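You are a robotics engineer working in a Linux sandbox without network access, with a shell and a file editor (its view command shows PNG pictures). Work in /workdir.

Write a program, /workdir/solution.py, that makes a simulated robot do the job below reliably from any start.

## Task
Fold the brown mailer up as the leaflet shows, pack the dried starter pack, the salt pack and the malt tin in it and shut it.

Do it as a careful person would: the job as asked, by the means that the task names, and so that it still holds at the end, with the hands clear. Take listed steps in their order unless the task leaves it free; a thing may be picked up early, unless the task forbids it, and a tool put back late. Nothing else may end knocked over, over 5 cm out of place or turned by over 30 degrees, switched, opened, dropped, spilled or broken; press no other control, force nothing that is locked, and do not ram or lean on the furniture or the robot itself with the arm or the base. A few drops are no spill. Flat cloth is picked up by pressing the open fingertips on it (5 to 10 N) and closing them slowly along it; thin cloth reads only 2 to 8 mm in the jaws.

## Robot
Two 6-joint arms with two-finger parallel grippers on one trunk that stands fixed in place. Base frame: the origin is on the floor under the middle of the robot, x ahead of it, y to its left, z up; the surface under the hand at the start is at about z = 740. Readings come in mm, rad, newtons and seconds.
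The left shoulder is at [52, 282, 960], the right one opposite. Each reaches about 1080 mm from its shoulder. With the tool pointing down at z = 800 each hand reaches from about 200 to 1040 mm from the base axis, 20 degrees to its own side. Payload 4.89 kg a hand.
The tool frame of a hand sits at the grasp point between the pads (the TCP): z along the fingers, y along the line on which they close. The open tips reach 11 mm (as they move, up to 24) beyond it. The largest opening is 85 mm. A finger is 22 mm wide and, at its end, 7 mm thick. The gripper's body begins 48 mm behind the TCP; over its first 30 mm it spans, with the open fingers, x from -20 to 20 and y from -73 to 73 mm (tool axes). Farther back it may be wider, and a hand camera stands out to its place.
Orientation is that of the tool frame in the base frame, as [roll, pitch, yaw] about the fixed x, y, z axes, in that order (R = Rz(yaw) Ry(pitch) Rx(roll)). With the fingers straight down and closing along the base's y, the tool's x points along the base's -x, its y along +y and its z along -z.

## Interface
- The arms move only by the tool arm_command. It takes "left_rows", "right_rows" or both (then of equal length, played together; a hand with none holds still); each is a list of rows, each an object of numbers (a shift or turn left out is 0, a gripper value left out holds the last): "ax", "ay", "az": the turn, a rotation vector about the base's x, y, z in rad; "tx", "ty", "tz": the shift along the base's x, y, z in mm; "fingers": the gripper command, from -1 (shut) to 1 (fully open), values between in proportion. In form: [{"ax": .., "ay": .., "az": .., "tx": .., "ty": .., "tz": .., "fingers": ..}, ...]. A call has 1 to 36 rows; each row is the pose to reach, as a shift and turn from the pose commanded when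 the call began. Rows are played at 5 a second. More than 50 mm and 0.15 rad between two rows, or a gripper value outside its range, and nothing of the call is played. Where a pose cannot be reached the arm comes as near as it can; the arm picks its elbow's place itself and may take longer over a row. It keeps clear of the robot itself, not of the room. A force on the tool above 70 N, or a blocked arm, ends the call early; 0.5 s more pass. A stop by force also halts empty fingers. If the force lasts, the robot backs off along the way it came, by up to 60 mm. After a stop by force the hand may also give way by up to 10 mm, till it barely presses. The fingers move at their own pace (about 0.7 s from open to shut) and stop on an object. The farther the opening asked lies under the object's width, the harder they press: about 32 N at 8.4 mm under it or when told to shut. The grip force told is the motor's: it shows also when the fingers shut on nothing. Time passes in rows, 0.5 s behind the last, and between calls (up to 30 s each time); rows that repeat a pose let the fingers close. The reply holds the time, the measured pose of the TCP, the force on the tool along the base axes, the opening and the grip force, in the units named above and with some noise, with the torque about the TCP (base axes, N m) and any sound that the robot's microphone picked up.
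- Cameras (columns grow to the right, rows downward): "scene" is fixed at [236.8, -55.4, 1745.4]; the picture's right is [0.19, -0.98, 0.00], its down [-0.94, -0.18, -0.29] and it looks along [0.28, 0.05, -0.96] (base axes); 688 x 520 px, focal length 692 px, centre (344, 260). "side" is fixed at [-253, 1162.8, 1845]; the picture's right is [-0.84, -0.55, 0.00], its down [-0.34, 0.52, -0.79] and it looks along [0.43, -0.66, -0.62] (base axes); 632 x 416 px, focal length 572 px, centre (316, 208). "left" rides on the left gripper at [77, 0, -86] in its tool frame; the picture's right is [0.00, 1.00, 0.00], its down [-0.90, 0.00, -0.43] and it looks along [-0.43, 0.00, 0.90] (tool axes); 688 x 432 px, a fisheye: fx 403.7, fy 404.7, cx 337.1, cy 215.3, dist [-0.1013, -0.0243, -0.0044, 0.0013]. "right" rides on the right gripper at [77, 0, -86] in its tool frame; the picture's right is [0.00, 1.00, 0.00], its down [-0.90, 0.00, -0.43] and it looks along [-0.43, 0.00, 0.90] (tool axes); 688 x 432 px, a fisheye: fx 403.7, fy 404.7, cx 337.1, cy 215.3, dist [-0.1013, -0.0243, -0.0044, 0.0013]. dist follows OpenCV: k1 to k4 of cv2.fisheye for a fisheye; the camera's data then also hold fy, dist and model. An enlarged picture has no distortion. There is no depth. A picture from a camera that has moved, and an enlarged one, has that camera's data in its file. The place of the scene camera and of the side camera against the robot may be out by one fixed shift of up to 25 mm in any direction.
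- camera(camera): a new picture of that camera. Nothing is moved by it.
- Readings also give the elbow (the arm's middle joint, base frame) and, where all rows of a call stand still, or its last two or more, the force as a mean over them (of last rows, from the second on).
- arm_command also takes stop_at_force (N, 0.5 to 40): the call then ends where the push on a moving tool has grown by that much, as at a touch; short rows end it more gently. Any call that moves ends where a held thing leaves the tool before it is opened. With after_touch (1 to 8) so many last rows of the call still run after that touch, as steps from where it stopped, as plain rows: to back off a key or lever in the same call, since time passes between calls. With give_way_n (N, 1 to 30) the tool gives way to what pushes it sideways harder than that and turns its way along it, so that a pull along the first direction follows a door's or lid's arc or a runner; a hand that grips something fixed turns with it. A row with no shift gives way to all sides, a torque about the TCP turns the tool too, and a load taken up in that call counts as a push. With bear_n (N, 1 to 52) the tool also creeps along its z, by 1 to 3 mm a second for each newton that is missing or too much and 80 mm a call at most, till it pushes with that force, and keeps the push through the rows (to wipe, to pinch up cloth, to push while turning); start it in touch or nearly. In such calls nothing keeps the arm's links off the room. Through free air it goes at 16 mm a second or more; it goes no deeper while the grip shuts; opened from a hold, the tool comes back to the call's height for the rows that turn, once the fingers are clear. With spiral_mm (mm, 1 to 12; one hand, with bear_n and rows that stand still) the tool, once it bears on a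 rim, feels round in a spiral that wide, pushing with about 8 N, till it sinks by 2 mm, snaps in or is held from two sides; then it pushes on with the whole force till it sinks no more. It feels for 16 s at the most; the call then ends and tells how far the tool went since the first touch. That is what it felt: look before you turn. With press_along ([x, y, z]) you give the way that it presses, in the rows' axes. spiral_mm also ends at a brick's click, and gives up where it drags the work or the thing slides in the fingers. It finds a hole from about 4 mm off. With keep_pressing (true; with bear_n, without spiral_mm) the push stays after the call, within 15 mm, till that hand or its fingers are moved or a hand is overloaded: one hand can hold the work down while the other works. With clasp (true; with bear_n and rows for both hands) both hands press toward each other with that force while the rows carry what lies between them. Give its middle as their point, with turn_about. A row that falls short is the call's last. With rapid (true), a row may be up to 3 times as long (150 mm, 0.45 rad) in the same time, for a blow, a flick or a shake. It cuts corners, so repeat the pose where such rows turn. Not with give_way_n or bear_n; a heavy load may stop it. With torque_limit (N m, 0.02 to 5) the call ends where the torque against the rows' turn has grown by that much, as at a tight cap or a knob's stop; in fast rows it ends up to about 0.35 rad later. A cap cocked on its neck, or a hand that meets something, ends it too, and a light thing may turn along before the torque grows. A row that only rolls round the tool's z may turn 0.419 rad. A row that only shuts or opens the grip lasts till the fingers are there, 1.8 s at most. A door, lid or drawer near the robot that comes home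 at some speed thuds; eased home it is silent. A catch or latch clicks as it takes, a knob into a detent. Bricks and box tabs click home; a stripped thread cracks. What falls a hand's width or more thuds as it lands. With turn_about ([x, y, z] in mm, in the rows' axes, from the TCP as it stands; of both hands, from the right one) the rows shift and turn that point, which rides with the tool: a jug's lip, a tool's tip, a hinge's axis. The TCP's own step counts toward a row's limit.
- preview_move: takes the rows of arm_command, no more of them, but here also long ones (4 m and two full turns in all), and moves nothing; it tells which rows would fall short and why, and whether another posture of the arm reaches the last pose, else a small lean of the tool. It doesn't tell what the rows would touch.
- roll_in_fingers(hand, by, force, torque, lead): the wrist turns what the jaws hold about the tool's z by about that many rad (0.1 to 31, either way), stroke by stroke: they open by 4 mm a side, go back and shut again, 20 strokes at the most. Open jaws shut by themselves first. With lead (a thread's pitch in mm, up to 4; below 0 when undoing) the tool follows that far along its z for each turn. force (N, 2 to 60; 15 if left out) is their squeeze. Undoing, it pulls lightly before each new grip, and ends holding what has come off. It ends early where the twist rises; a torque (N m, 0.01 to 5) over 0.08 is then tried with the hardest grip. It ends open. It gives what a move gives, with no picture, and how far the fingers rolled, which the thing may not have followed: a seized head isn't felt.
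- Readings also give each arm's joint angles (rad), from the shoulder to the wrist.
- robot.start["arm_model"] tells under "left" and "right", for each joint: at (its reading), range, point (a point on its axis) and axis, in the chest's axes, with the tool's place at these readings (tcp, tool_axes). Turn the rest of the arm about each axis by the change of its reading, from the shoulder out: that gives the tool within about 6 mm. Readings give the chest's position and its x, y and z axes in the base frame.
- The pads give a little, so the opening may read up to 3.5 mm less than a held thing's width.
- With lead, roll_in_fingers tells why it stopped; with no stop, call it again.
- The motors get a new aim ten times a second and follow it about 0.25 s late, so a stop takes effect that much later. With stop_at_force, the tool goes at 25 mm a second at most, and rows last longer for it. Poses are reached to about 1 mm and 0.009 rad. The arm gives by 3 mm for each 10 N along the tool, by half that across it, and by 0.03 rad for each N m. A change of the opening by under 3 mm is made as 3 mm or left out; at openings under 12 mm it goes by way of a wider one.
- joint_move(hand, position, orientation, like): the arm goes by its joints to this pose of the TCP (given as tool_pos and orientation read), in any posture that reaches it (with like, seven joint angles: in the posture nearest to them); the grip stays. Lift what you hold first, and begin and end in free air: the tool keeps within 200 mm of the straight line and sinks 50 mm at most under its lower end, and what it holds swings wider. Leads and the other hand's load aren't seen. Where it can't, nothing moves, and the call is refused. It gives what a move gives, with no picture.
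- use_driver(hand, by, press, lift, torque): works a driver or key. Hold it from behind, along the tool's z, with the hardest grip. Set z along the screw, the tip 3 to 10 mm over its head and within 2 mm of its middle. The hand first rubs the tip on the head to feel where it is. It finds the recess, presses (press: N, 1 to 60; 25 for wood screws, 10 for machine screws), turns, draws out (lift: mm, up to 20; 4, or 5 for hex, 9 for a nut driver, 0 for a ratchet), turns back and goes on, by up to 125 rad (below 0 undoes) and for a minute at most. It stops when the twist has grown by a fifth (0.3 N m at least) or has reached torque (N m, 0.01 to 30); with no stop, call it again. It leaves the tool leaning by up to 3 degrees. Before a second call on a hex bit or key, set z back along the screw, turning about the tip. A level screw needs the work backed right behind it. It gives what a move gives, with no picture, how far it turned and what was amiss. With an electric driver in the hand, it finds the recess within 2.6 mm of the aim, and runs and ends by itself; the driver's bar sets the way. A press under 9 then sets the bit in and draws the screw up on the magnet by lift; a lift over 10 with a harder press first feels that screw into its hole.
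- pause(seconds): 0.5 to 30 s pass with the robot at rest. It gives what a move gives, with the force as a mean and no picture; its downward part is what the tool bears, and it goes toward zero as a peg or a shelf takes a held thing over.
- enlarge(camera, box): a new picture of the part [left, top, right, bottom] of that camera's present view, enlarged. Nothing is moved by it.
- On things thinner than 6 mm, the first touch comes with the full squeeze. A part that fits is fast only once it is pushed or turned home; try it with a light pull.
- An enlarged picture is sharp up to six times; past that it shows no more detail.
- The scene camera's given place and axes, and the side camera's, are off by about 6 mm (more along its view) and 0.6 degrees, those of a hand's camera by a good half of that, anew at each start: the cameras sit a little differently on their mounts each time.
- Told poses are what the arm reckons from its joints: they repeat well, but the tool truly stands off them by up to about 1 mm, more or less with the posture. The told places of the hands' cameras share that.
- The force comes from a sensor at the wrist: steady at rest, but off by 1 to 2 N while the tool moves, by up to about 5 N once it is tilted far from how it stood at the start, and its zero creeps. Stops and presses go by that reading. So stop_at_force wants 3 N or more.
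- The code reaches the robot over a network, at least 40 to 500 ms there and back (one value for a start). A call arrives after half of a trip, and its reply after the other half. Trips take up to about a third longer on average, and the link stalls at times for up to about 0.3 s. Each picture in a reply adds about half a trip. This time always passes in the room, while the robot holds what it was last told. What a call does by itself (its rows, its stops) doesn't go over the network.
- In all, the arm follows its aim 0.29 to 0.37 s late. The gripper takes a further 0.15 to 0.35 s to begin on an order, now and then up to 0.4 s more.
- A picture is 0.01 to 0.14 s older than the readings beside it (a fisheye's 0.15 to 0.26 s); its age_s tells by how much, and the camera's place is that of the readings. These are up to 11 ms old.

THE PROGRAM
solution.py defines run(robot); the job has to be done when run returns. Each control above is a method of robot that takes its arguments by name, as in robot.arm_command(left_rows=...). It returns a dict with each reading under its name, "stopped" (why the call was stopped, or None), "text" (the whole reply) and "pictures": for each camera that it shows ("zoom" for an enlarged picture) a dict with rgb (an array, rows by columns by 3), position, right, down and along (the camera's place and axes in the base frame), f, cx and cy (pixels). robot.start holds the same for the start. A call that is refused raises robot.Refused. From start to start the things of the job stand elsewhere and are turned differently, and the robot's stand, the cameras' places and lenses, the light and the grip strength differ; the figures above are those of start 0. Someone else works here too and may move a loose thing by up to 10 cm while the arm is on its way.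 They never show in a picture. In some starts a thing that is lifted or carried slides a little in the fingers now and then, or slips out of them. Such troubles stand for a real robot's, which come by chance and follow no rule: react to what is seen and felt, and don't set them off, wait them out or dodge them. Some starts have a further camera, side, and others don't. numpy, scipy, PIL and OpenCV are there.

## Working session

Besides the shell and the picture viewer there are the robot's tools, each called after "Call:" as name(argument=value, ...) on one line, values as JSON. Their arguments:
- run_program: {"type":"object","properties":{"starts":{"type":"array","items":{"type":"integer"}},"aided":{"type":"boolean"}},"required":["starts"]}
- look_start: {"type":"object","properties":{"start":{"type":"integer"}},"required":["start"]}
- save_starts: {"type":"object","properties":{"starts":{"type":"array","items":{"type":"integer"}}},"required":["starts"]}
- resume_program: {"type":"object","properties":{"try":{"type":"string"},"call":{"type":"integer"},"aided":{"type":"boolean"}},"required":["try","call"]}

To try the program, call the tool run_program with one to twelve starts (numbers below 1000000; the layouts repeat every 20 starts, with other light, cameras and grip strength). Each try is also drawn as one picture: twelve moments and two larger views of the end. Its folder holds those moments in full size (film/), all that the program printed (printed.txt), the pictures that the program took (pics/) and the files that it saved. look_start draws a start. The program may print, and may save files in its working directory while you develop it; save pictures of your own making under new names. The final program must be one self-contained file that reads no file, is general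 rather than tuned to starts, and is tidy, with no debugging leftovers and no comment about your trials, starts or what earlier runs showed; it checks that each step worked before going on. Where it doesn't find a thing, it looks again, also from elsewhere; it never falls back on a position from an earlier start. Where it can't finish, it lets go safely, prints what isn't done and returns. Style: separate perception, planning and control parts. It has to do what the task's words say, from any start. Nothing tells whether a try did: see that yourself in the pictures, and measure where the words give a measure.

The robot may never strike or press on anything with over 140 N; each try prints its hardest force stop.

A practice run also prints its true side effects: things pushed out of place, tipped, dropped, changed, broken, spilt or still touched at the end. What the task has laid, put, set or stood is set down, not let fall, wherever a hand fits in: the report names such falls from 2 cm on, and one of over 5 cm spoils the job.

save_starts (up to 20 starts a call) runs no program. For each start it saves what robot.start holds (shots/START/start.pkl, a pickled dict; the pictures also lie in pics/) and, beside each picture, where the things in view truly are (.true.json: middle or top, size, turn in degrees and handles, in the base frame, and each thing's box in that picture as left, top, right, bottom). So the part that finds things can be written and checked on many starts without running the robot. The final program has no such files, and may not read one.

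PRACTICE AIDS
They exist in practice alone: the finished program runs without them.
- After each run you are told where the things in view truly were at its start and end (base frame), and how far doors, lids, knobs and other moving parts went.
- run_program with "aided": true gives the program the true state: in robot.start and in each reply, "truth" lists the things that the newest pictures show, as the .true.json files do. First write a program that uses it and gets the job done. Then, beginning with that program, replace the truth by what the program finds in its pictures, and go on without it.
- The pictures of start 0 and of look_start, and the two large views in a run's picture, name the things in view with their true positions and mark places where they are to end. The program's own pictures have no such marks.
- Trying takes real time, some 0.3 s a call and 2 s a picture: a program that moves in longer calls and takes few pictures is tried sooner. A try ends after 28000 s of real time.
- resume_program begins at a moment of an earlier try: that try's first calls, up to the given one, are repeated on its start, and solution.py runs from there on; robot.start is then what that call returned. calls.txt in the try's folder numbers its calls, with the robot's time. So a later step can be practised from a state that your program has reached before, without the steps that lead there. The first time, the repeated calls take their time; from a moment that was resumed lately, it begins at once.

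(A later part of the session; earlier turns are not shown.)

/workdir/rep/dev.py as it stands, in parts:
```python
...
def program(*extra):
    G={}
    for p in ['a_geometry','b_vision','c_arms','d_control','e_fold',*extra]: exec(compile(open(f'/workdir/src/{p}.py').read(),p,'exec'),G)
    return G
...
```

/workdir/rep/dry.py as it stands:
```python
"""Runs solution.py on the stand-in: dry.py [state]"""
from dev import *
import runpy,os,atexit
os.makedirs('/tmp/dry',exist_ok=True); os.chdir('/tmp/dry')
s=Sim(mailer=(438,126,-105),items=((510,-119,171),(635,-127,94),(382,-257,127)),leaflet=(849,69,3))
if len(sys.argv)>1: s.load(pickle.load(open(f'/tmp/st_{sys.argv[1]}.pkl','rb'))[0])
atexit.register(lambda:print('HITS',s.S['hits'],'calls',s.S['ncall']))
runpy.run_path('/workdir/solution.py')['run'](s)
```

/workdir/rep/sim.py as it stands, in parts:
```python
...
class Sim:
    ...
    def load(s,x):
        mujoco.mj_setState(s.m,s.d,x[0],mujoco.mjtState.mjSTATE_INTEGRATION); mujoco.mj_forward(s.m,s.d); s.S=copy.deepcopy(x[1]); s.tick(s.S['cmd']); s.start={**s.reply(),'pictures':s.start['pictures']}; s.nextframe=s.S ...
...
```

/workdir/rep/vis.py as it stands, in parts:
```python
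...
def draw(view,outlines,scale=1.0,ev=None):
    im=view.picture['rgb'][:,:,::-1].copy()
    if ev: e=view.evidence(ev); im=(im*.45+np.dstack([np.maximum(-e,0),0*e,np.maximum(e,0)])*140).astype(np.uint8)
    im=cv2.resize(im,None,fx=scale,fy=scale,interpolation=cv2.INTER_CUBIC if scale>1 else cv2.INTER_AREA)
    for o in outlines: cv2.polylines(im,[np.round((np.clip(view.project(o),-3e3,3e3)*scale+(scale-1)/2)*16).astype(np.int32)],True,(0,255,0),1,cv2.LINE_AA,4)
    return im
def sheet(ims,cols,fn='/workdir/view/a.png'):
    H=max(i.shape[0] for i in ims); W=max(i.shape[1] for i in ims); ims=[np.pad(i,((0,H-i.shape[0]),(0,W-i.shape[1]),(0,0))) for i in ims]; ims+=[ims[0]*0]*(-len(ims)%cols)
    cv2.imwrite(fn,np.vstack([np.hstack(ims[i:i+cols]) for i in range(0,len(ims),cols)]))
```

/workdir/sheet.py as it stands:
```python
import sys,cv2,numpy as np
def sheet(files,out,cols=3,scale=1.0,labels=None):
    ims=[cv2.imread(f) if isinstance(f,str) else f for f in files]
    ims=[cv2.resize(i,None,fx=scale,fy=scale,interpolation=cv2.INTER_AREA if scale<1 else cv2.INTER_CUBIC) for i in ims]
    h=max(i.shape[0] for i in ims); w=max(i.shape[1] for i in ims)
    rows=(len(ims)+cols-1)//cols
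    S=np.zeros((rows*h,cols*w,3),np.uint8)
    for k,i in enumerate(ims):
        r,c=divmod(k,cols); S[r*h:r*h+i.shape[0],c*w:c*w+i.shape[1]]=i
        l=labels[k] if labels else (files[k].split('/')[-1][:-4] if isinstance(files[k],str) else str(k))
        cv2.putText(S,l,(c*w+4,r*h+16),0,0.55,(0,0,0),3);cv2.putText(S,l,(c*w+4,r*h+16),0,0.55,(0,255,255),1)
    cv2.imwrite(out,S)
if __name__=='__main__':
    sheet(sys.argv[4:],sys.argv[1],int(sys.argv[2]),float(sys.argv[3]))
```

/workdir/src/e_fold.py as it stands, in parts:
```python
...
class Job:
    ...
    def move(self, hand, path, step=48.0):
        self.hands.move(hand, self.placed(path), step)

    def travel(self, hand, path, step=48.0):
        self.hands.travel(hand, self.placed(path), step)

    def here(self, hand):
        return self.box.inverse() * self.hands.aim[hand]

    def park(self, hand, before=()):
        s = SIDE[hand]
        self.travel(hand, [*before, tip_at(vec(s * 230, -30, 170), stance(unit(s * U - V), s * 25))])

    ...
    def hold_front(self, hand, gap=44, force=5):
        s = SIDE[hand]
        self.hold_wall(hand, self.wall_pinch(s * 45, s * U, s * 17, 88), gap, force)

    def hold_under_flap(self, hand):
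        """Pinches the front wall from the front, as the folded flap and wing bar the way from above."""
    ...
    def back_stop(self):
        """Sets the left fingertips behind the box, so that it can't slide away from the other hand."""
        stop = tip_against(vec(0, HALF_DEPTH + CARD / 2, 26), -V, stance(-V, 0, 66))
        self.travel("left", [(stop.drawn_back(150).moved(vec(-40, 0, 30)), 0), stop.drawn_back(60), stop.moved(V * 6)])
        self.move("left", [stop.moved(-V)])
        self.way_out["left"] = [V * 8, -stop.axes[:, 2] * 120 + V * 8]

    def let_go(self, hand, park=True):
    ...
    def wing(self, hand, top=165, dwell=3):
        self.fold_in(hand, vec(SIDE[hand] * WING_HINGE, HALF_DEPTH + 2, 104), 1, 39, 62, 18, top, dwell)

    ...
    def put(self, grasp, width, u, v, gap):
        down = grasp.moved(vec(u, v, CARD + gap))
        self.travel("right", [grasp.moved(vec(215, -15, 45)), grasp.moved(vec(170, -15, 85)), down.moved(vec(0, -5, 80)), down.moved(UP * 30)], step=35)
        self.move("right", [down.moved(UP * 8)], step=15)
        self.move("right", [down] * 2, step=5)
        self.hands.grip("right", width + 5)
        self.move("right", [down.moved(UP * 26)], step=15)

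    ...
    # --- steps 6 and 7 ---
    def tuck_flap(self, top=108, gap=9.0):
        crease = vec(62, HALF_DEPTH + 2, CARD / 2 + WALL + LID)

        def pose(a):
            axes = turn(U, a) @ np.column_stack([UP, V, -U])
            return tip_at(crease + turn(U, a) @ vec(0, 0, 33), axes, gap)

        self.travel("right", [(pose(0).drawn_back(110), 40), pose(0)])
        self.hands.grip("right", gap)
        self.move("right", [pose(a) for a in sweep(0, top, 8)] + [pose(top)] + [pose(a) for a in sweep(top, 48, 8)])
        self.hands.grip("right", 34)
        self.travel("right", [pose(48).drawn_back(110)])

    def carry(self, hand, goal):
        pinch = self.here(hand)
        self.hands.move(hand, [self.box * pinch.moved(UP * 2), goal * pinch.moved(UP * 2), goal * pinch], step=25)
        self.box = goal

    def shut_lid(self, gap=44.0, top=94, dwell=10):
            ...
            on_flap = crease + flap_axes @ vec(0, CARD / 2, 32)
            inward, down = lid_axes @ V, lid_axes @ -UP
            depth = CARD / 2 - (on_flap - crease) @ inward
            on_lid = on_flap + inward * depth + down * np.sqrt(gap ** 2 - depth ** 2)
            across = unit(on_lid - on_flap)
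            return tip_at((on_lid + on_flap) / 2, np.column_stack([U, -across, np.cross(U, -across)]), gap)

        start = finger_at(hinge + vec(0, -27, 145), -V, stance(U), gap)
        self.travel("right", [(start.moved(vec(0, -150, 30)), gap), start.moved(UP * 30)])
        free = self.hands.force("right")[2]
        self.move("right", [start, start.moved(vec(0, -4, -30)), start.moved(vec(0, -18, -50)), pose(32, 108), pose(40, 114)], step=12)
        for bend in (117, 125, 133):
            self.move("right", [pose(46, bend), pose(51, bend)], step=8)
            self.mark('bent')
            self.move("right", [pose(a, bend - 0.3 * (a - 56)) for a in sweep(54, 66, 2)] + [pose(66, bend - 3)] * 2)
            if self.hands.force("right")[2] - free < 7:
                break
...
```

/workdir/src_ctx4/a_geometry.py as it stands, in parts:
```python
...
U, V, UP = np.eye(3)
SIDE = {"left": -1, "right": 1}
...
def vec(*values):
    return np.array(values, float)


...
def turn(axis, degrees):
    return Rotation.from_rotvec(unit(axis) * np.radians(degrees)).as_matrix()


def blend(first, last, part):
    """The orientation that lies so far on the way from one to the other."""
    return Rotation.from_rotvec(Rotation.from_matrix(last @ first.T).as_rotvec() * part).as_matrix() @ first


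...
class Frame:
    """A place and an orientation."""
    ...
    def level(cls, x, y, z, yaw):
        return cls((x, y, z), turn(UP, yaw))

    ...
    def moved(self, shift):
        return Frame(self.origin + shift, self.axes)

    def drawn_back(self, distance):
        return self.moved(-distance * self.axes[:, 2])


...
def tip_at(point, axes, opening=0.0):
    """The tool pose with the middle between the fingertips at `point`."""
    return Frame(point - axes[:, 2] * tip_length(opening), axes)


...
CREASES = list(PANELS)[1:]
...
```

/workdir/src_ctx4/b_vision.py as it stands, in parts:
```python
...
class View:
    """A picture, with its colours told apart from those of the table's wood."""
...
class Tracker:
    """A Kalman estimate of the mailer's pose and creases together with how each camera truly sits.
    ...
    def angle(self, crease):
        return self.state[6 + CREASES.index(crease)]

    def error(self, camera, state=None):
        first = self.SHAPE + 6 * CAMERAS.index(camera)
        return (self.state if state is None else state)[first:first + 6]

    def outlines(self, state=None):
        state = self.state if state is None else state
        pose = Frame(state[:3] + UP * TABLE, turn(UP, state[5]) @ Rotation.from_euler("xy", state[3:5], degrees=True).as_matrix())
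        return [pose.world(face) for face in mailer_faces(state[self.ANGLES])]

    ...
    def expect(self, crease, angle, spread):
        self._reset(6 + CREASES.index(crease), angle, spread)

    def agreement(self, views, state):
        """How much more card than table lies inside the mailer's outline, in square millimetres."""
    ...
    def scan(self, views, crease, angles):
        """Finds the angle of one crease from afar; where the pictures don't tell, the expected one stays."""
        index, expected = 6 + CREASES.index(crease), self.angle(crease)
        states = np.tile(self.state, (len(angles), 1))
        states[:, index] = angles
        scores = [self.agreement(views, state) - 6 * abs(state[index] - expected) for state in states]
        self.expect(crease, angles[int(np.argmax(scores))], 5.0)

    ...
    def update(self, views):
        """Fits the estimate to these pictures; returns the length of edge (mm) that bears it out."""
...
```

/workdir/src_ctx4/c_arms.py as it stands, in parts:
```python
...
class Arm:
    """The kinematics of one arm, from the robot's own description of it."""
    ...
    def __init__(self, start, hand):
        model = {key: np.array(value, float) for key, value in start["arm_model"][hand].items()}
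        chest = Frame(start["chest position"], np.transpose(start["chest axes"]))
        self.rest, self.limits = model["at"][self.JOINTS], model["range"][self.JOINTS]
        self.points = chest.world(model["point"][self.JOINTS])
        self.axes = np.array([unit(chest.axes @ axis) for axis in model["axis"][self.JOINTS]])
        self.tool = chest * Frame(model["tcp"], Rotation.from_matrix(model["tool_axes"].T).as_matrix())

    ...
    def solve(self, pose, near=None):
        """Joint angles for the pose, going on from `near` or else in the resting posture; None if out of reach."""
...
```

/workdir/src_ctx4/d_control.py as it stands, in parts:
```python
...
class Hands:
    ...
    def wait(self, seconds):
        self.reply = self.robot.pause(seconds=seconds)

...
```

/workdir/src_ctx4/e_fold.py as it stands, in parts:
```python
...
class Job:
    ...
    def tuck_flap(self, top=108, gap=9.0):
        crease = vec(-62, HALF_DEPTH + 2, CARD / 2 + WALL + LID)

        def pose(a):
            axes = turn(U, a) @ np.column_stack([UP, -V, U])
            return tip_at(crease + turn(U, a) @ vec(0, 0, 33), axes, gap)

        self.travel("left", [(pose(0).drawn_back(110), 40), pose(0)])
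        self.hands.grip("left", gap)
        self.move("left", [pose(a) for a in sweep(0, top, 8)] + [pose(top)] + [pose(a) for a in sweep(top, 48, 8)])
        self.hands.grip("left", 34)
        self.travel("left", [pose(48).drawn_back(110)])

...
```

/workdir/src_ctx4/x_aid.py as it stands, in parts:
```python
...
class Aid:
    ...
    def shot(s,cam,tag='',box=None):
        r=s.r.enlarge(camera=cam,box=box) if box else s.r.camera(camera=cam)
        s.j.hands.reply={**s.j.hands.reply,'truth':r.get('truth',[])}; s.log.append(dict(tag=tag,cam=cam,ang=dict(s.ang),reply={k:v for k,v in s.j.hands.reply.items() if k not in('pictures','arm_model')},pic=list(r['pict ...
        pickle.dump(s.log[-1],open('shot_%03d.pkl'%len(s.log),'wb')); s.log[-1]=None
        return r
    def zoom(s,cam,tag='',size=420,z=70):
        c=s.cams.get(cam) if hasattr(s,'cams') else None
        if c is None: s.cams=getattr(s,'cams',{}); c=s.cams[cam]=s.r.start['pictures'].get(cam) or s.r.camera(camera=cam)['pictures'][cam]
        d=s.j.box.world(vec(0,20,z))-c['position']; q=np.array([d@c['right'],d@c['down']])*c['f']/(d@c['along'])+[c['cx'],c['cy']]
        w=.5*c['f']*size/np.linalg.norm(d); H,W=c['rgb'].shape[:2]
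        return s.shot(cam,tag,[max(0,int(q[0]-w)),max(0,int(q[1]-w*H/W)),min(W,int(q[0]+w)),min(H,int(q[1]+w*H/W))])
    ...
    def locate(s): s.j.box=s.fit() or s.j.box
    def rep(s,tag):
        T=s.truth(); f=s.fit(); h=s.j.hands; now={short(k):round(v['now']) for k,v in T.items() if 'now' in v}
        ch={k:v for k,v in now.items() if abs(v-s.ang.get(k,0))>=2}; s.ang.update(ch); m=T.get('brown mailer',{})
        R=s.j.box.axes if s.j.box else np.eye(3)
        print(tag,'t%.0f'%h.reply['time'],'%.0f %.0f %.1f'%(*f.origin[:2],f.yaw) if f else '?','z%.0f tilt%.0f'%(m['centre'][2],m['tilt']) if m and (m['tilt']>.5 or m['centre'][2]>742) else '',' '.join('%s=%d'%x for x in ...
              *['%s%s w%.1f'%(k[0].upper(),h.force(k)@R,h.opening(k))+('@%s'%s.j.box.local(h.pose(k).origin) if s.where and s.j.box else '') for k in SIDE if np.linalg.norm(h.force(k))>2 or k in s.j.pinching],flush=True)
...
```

```bash
cd /workdir && cat > /tmp/k1.py <<'E'
from dev import *
G=program(); globals().update(G)
S=pickle.load(open('shots/0/start.pkl','rb')); A={h:Arm(S,h) for h in SIDE}
for X,Y in((470,200),(470,60),(400,60),(450,350)):
  box=Frame.level(X,Y,740,-90)
  for h in SIDE:
    s=SIDE[h]
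    for cam in (1,-1):
      for yawoff in (0,):
        P=[box*tip_at(vec(s*62,53,162)+turn(U,a)@vec(0,0,33),turn(U,a)@np.column_stack([cam*UP,s*cam*V,-s*U]),9) for a in (0,50,108)]
        print(X,Y,h,cam,[None if (q:=A[h].solve(p)) is None else np.degrees(q).round() for p in P])
print(np.degrees(A['right'].limits))
E
./r /tmp/k1.py
```

```text
470 200 left 1 [array([-30.,  28., 111.,  50.,  30.,  -0.]), array([-31.,  27., 116.,  53.,  31., -50.]), array([ -32.,   31.,  117.,   58.,   32., -108.])]
470 200 left -1 [None, array([-31.,  27., 116.,  53.,  31., 130.]), array([-32.,  31., 117.,  58.,  32.,  72.])]
470 200 right 1 [None, array([ 19.,  58., 100., 248.,  19., 130.]), array([ 19.,  62.,  99., 251.,  19.,  72.])]
470 200 right -1 [array([ 18.,  58.,  96., 244.,  18.,   0.]), array([ 19.,  58., 100., 248.,  19., -50.]), array([  19.,   62.,   99.,  251.,   19., -108.])]
470 60 left 1 [array([-13.,  27., 113.,  50.,  13.,  -0.]), array([-14.,  26., 118.,  54.,  14., -50.]), array([ -14.,   30.,  119.,   59.,   14., -108.])]
470 60 left -1 [None, array([-14.,  26., 118.,  54.,  14., 130.]), array([-14.,  30., 119.,  59.,  14.,  72.])]
470 60 right 1 [array([  2.,  30., 108.,  46.,  -2.,  -2.]), array([  2.,  29., 113.,  51.,  -2., -51.]), None]
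470 60 right -1 [None, array([  2.,  28., 114.,  54.,  -2., 132.]), None]
400 60 left 1 [array([-15.,  21., 125.,  55.,  15.,  -0.]), array([-16.,  20., 129.,  59.,  16., -50.]), array([ -17.,   24.,  131.,   65.,   17., -108.])]
400 60 left -1 [None, array([-16.,  20., 129.,  59.,  16., 130.]), array([-17.,  24., 131.,  65.,  17.,  72.])]
400 60 right 1 [array([  3.,  23., 120.,  52.,  -3.,  -1.]), None, array([  3.,  58., 120., 270.,   3.,  73.])]
400 60 right -1 [None, None, array([   3.,   58.,  121.,  268.,    3., -109.])]
450 350 left 1 [array([-45.,  32., 104.,  47.,  45.,  -0.]), array([-48.,  31., 109.,  50.,  48., -50.]), array([ -48.,   34.,  110.,   54.,   48., -108.])]
450 350 left -1 [None, array([-48.,  31., 109.,  50.,  48., 130.]), array([-48.,  34., 110.,  54.,  48.,  72.])]
450 350 right 1 [None, array([ 34.,  63.,  84., 237.,  34., 130.]), array([ 34.,  66.,  83., 240.,  34.,  72.])]
450 350 right -1 [array([ 33.,  63.,  81., 234.,  33.,   0.]), array([ 34.,  63.,  84., 237.,  34., -50.]), array([  34.,   66.,   83.,  240.,   34., -108.])]
[[-170.  170.]
 [ -95.  112.]
 [   2.  164.]
 [ -66.  273.]
 [-170.  170.]
 [-175.  175.]]
```

```bash
cd /workdir && python3 - <<'E'
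p='src/e_fold.py'; s=open(p).read()
a=s.index('    def tuck_flap('); b=s.index('    def carry(')
t=s[a:b].replace('"right"','"left"').replace('vec(62,','vec(-62,').replace('[UP, V, -U]','[UP, -V, U]')
s=s[:a]+t+s[b:]
s=s.replace('''self.travel("left", [(stop.drawn_back(150).moved(vec(-40, 0, 30)), 0), stop.drawn_back(60), stop.moved(V * 6)])
        self.move("left", [stop.moved(-V)])''','''over = self.here("left").moved(vec(-130, 0, 40))
        self.travel("left", [(over, 0), Frame(vec(-170, 170, 170), blend(over.axes, stop.axes, 0.6)), stop.drawn_back(130), stop.drawn_back(50), stop.moved(V * 6)])
        self.move("left", [stop.moved(-V)])''')
s=s.replace('''self.travel("right", [(start.moved(vec(0, -150, 30)), gap), start.moved(UP * 30)])''','''self.travel("right", [(start.moved(vec(0, -150, 50)), gap), start.moved(UP * 30)])''')
open(p,'w').write(s)
E
cat > exp/e9.py <<'E'
def trial(robot,j,a,v):
    a.shot('left'); a.locate(); a.rep('start'); W=(166,3) if 'arm_model' in robot.start or 'chest axes' in robot.start else (175,6)
    def step(t): a.zoom('scene',t,420); a.shot('left',t); a.shot('right',t); a.rep(t); a.locate()
    step('walls')
    j.hold_front('right'); j.carry('right',Frame.level(470,200,740,-90)); a.shot('left'); a.locate(); j.tuck_flap(); j.wing('left',*W); j.park('left'); step('lwing')
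    j.let_go('right'); j.hold_under_flap('left');  j.wing('right',*W); j.park('right'); j.travel('right',[j.here('right').moved(vec(120,0,60))]); step('wings')
    j.carry('left',Frame.level(470,200,740,0)); j.let_go('left',False); j.back_stop(); step('stop')
    j.shut_lid(); j.let_go('left',False); step('shut'); j.hands.wait(25); a.zoom('scene','shut',300); a.rep('end')
E
./mk exp/e9.py; ./r rep/dry.py walls | tail -12 | cut -c1-400
```

```text
  wait t365 471 201 -89.1  lid=-1 liw=92 rlw=159 L[-1.3  1.8  1.8] w2.6 R[ 1.  -1.8  0.3] w-0.0
wings t371 470 200 -90.0  lid=6 liw=90 rlw=90 L[-0.1  0.2  0.4] w2.6
stop t383 471 197 -0.1  
  bent t393 471 198 0.0  lid=55 tf=108 lwt=90 R[ 0.2 -3.2  3.5] w44.5
  flap in t395 471 198 0.1  lid=69 tf=105 L[-0.1  2.5 -0.1] w-0.0 R[ 0.1 -3.3  2.2] w44.5
  opened t398 471 198 0.0  bw=90 lid=66 tf=100 R[0.1 1.  3.8] w80.2
  down t401 471 198 0.0  lid=93 tf=86 R[ 0.  -0.5  2.6] w80.0
  wait t411 471 199 0.0   R[ 0.  -0.3  2.6] w80.0
shut t415 471 199 0.0  tf=88
  wait t440 471 199 0.0  lid=89 tf=90
end t440 471 199 0.0  
HITS {('left spr', 'left lid wing'): 320.0, ('left palm', 'tuck flap'): 356.3} calls 138
```

Call:
resume_program(try="022_start15", call=136, aided=true)

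```text
start 15: the program ran to its end; ended at 543 s after 61 calls; force stops 0; side effects: none; picture: runs/024_start15/film.png
truly, at the start (base frame, mm): brown mailer middle [438.0, 126.0, 741.0], turned -105.0 degrees; dried starter pack middle [510.0, -119.0, 748.0], turned 171.0 degrees; brown mailer inside top [442.0, 125.0, 743.0], turned -105.0 degrees; salt pack middle [635.0, -127.0, 748.0], turned 94.0 degrees; malt tin middle [382.0, -257.0, 748.0], turned 127.0 degrees; lid disc middle [590.0, -360.0, 750.0], turned -90.0 degrees; raisin jar middle [525.0, -490.0, 799.0], turned -90.0 degrees; jar seal middle [495.0, -350.0, 745.0], turned -90.0 degrees; stoneware weight middle [405.0, -360.0, 752.0], turned -90.0 degrees; leaflet middle [804.0, -490.0, 873.0], turned -90.0 degrees; brown mailer left lid wing middle [622.0, 183.0, 741.0], turned to 0.0 degrees (shut 90.0, open 0.0); bored bung middle [405.0, -445.0, 749.0], turned -90.0 degrees; brown mailer lid middle [595.0, 83.0, 741.0], turned to -0.0 degrees (shut 90.0, open 0.0); brown mailer left back ear middle [546.0, 213.0, 741.0], turned to 0.0 degrees (shut 90.0, open 0.0); brown mailer back wall middle [517.0, 104.0, 741.0], turned to -0.0 degrees (shut 90.0, open 0.0); brown mailer tuck flap middle [669.0, 62.0, 741.0], turned to -0.0 degrees (shut 90.0, open 0.0)
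truly, at the end (base frame, mm): brown mailer middle [471.0, 196.0, 741.0], turned 1.0 degrees; dried starter pack middle [510.0, -119.0, 748.0], turned 171.0 degrees; salt pack middle [635.0, -127.0, 748.0], turned 94.0 degrees; malt tin middle [382.0, -257.0, 748.0], turned 127.0 degrees; brown mailer back wall middle [471.0, 247.0, 772.0], turned to 91.1 degrees (shut 90.0, open 0.0); brown mailer right back ear middle [561.0, 225.0, 770.0], turned to 89.5 degrees (shut 90.0, open 0.0); brown mailer lid middle [471.0, 196.0, 800.0], turned to 91.5 degrees (shut 90.0, open 0.0); brown mailer left back ear middle [381.0, 223.0, 770.0], turned to 89.5 degrees (shut 90.0, open 0.0); brown mailer right lid wing middle [552.0, 198.0, 778.0], turned to 94.0 degrees (shut 90.0, open 0.0); brown mailer left lid wing middle [390.0, 196.0, 778.0], turned to 92.8 degrees (shut 90.0, open 0.0); brown mailer right wall top middle [562.0, 196.0, 803.0], turned to 86.8 degrees (shut 90.0, open 0.0); brown mailer left wall top middle [381.0, 195.0, 803.0], turned to 90.2 degrees (shut 90.0, open 0.0); brown mailer right inner wall middle [558.0, 196.0, 773.0], turned to 92.5 degrees (shut 90.0, open 0.0); brown mailer left inner wall middle [385.0, 195.0, 773.0], turned to 89.1 degrees (shut 90.0, open 0.0); brown mailer right outer wall middle [565.0, 197.0, 772.0], turned to 89.5 degrees (shut 90.0, open 0.0); brown mailer left outer wall middle [378.0, 195.0, 772.0], turned to 89.5 degrees (shut 90.0, open 0.0)
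truly, parts that move: brown mailer left lid wing turns from 90 (shut) to 0 (open) degrees: 0 at the start, -1.4 to 160.8 on the way, 92.8 at the end; brown mailer lid turns from 90 (shut) to 0 (open) degrees: -0 at the start, -2.5 to 91.5 on the way, 91.5 at the end; brown mailer left back ear turns from 90 (shut) to 0 (open) degrees: 0 at the start, 0 to 89.8 on the way, 89.5 at the end; brown mailer back wall turns from 90 (shut) to 0 (open) degrees: -0 at the start, -0 to 91.3 on the way, 91.1 at the end; brown mailer tuck flap turns from 90 (shut) to 0 (open) degrees: -0 at the start, -0 to 113.3 on the way, 88.1 at the end; brown mailer left front ear turns from 90 (shut) to 0 (open) degrees: 88.2 at the start, 88.2 to 89.8 on the way, 89.4 at the end; brown mailer front wall turns from 90 (shut) to 0 (open) degrees: 88 at the start, 85.3 to 89.8 on the way, 89.3 at the end; brown mailer left outer wall turns from 90 (shut) to 0 (open) degrees: 44.2 at the start, 44.2 to 90.3 on the way, 89.5 at the end
start t380 420 280 -90.9  rwt=87 lwt=91 low=90 row=90 rfe=89 lfe=89 riw=92 liw=88 lbe=89
walls t380 420 280 -90.9  
  wait t423 471 199 -90.8 z742 tilt1 llw=161 fw=89 lid=-2 L[-1.3 -1.6 -1.2] w0.0 R[-0.1 -0.1  4.8] w3.1
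lwing t428 470 200 -90.0 z742 tilt1 rbe=89 bw=89 R[-1.1 -0.9  3.7] w2.8
  wait t454 471 201 -89.3 z743 tilt2 rlw=163 L[-2.3  1.5  4.3] w3.1 R[-0.9 -2.4  2.1] w0.0
wings t460 470 200 -90.0 z743 tilt2 llw=93 L[-2.   0.2  4.6] w2.8 R[-1.7 -1.   0.5] w0.0
stop t476 471 198 0.2  rlw=94
  bent t490 470 200 0.2  tf=113 bw=91 lid=46 R[0.7 1.5 3.6] w45.9
  flap in t492 471 200 0.8  tf=111 lid=62 R[-0.8  1.1  3.7] w45.6
  opened t496 471 196 0.8  tf=105 lid=59 R[0.2 2.6 5. ] w80.9
  down t498 471 195 0.7  tf=88 lid=92 R[-0.9  0.   2.9] w80.4
  wait t509 471 195 0.7   R[-0.5  0.4  3.1] w80.4
shut t514 471 196 0.7  
  wait t542 471 196 0.7  
end t542 471 196 0.7
```

View /workdir/runs/024_start15/film.png

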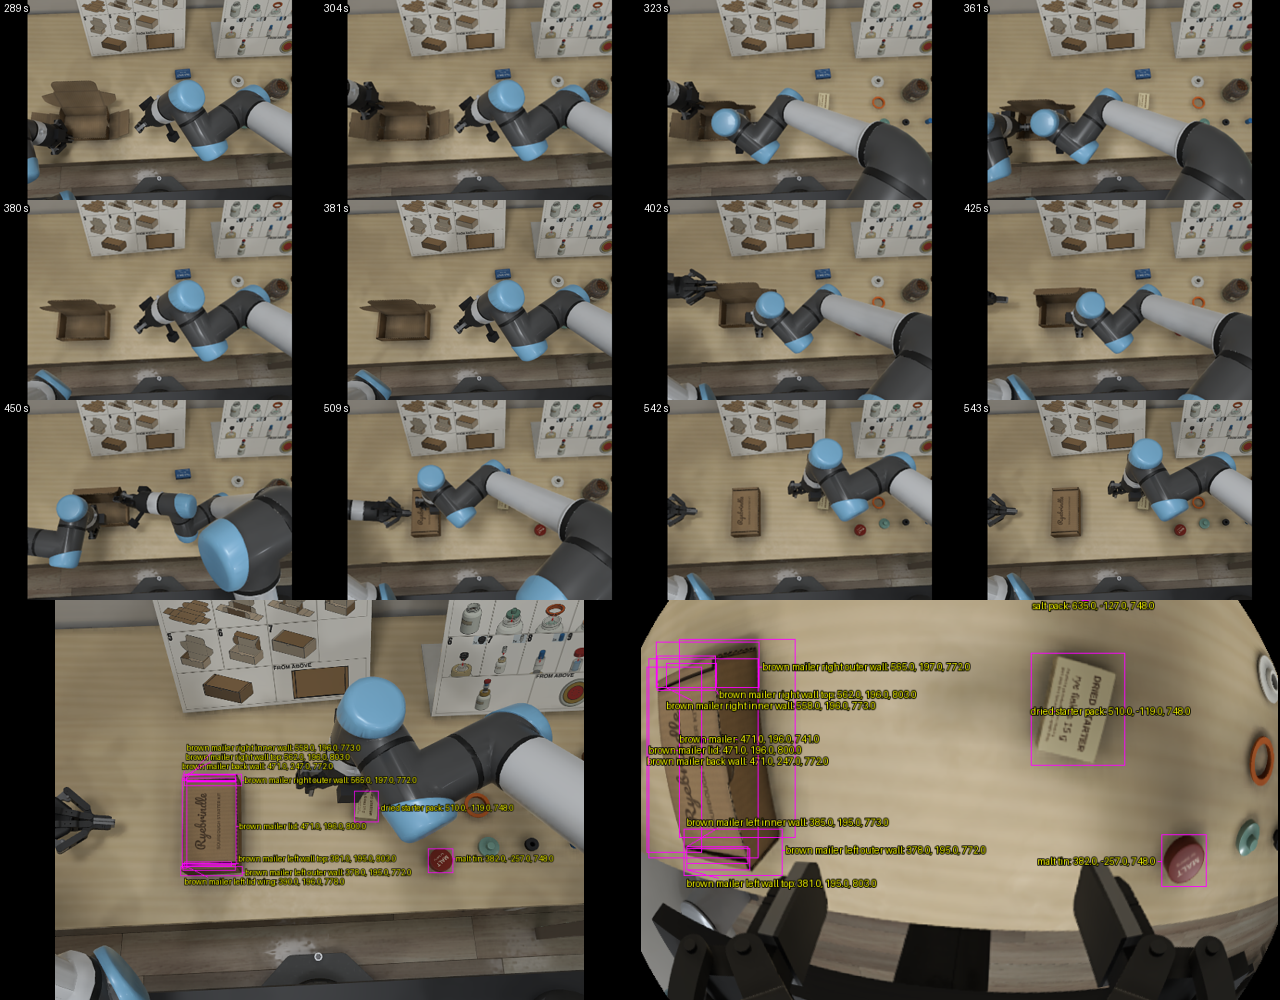

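```bash
ls /workdir/runs/024_start15 /workdir/runs/024_start15/pics
```

```text
/workdir/runs/024_start15:
calls.txt
film
film.png
pics
printed.txt
shot_001.pkl
shot_002.pkl
shot_003.pkl
shot_004.pkl
shot_005.pkl
shot_006.pkl
shot_007.pkl
shot_008.pkl
shot_009.pkl
shot_010.pkl
shot_011.pkl
shot_012.pkl
shot_013.pkl
shot_014.pkl
shot_015.pkl
shot_016.pkl
shot_017.pkl
shot_018.pkl
solution.py

/workdir/runs/024_start15/pics:
173_left.json
173_left.png
174_scene.json
174_scene.png
175_zoom.json
175_zoom.png
176_left.json
176_left.png
177_right.json
177_right.png
183_left.json
183_left.png
196_zoom.json
196_zoom.png
197_left.json
197_left.png
198_right.json
198_right.png
212_zoom.json
212_zoom.png
213_left.json
213_left.png
214_right.json
214_right.png
221_zoom.json
221_zoom.png
222_left.json
222_left.png
223_right.json
223_right.png
234_zoom.json
234_zoom.png
235_left.json
235_left.png
236_right.json
236_right.png
239_zoom.json
239_zoom.png
```

```bash
cd /workdir && P=runs/024_start15/pics; python3 sheet.py view/a.png 3 0.62 $P/175_zoom.png $P/176_left.png $P/177_right.png $P/196_zoom.png $P/197_left.png $P/198_right.png $P/221_zoom.png $P/222_left.png $P/223_right.png $P/234_zoom.png $P/235_left.png $P/236_right.png
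```

```text
(no output)
```

View /workdir/view/a.png

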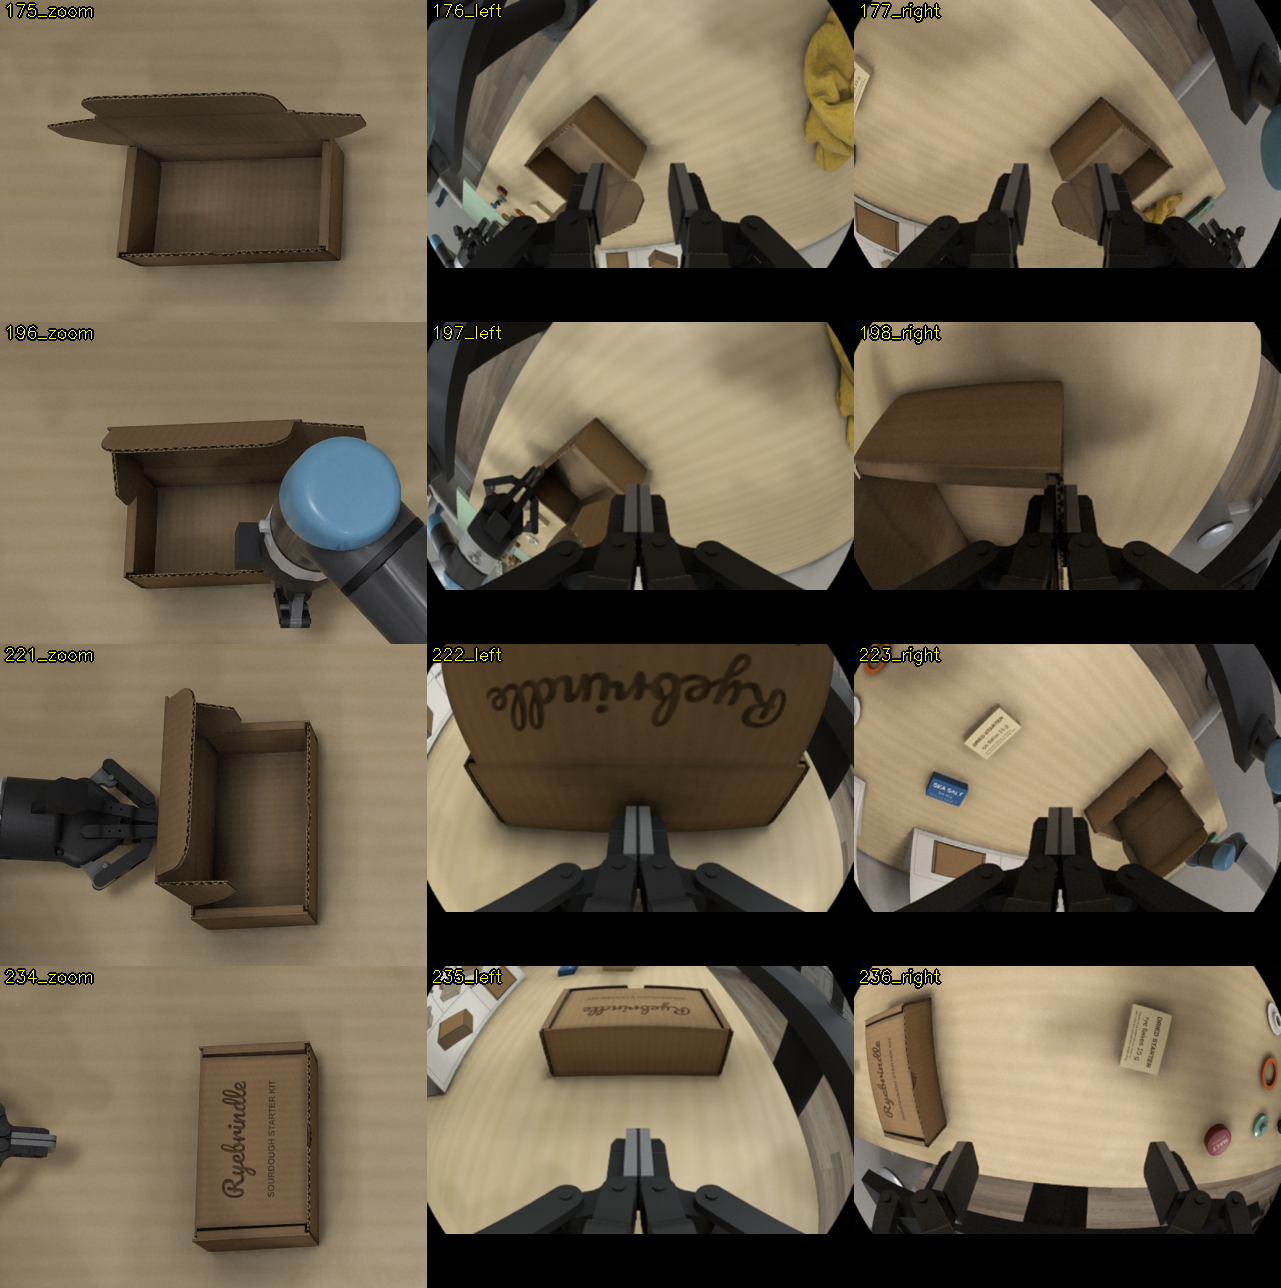

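```bash
cd /workdir && cat > /tmp/p5.py <<'E'
from vis import *
S=[pickle.load(open(f,'rb')) for f in sorted(glob.glob('runs/024_start15/shot_*.pkl'))]
print([(s['tag'],s['cam']) for s in S])
sh={s['tag']:[] for s in S}
for s in S: sh[s['tag']].append(s)
k=Tracker()
for c in CREASES: k.expect(c,0 if c.split()[-1] in('lid','flap','wing') else 90,1.5)
ims=[]
def look(tag,f,spread,scans=(),cams=(0,1,2)):
    t0=time.time(); vs=[View(s['cam'],s['pic'],k.error(s['cam'])) for i,s in enumerate(sh[tag][:3]) if i in cams]
    k.put(f,spread)
    for c,e,an in scans:
        k.expect(c,e,5); st=np.tile(k.state,(len(an),1)); st[:,6+CREASES.index(c)]=an
        A=np.array([[k.agreement([v],x) for x in st] for v in vs]); print('   ',c,'\n',(A-A.max(1,keepdims=True)).round().astype(int))
        k.scan(vs,c,an)
    L=k.update(vs); print(tag,L,k.state[:6],{c:round(k.angle(c)) for c in CREASES if abs(k.angle(c)-90)>2},'%.1fs'%(time.time()-t0)); print('   err',k.state[22:].reshape(3,6).round(2).tolist())
    for v in vs: ims.append(draw(v,k.outlines(),.62,'mailer'))
look('walls',Frame.level(419.6,280,740,-90.9),.7)
look('lwing',Frame.level(473,197,740,-89),5,[('flap',46,np.arange(0,100,10)),('left wing',92,np.arange(0,125,10))],(0,1))
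look('wings',Frame.level(473,197,740,-89),5,[('right wing',92,np.arange(0,125,10))],(0,2))
look('stop',Frame.level(473,197,740,2),5,[],(0,2))
k.expect('flap',88,2)
look('shut',Frame.level(473,197,740,2),5,[('lid',90,np.arange(40,95,5))])
sheet(ims,4)
E
./r /tmp/p5.py
```

```text
[('', 'left'), ('walls', 'scene'), ('walls', 'left'), ('walls', 'right'), ('', 'left'), ('lwing', 'scene'), ('lwing', 'left'), ('lwing', 'right'), ('wings', 'scene'), ('wings', 'left'), ('wings', 'right'), ('stop', 'scene'), ('stop', 'left'), ('stop', 'right'), ('shut', 'scene'), ('shut', 'left'), ('shut', 'right'), ('shut', 'scene')]
walls 2520.0 [419.6 280.    0.   -0.    0.  -90.9] {'lid': 1, 'flap': 0, 'left wing': 0, 'right wing': -1} 0.7s
   err [[10.18, 13.99, -14.15, 0.08, -0.24, -0.03], [0.18, 0.6, 1.04, -0.02, 0.02, -0.0], [1.1, -1.54, 1.34, 0.16, 0.08, -0.04]]
    flap 
 [[-3773 -1518  -250  -278  -293  -297  -178   -71     0    -1]
 [    0     0     0     0     0     0     0   -75  -401  -632]]
    left wing 
 [[-1201 -1357 -1453 -1462 -1377 -1219  -956  -649  -297     0  -240  -389  -394]
 [    0     0     0     0     0     0     0     0     0     0     0     0     0]]
lwing 1160.0 [470.2 199.4   0.    0.   -0.  -90.1] {'lid': 1, 'flap': 60, 'right wing': -1, 'right outer': 88} 0.6s
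   err [[9.89, 14.36, -14.44, 0.05, -0.27, 0.0], [0.01, 0.66, 1.51, 0.01, 0.04, -0.03], [1.06, -1.53, 1.39, 0.16, 0.07, -0.04]]
    right wing 
 [[-1865 -1723 -1521 -1267  -961  -575  -176   -18   -24   -21   -17    -6     0]
 [-2301 -1398  -405   -33   -29   -15    -4     0     0     0     0     0     0]]
wings 1270.0 [469.8 200.    0.1   0.1   0.  -90. ] {'lid': 1, 'flap': 60, 'right outer': 88} 0.5s
   err [[11.33, 14.76, -13.84, 0.02, -0.18, 0.0], [0.01, 0.67, 1.5, 0.01, 0.04, -0.04], [1.09, -0.85, 2.24, 0.33, 0.01, -0.17]]
stop 1915.0 [470.6 197.8  -0.    0.    0.1   0. ] {'lid': 0, 'flap': 60, 'right wing': 92} 0.4s
   err [[8.55, 14.92, -13.42, -0.01, -0.34, -0.0], [-0.01, 0.62, 1.63, -0.0, 0.04, -0.04], [1.14, -0.98, 2.65, 0.25, -0.02, -0.18]]
    lid 
 [[ -843  -685  -529  -402  -288   -43     0     0    -6  -135  -135]
 [-4682 -4532 -4371 -4202 -4027 -3883 -3732 -3271 -2358 -1159     0]
 [-4783 -4171 -2996 -1447  -551  -415  -250  -117    -2     0    -2]]
shut 2635.0 [471.5 196.3   0.    0.   -0.    0.8] {'right wing': 92} 0.7s
   err [[6.81, 15.17, -15.09, 0.02, -0.49, 0.14], [-0.35, -0.5, 2.91, -0.06, 0.01, -0.18], [0.87, -0.29, 4.91, 0.22, 0.15, -0.35]]
```

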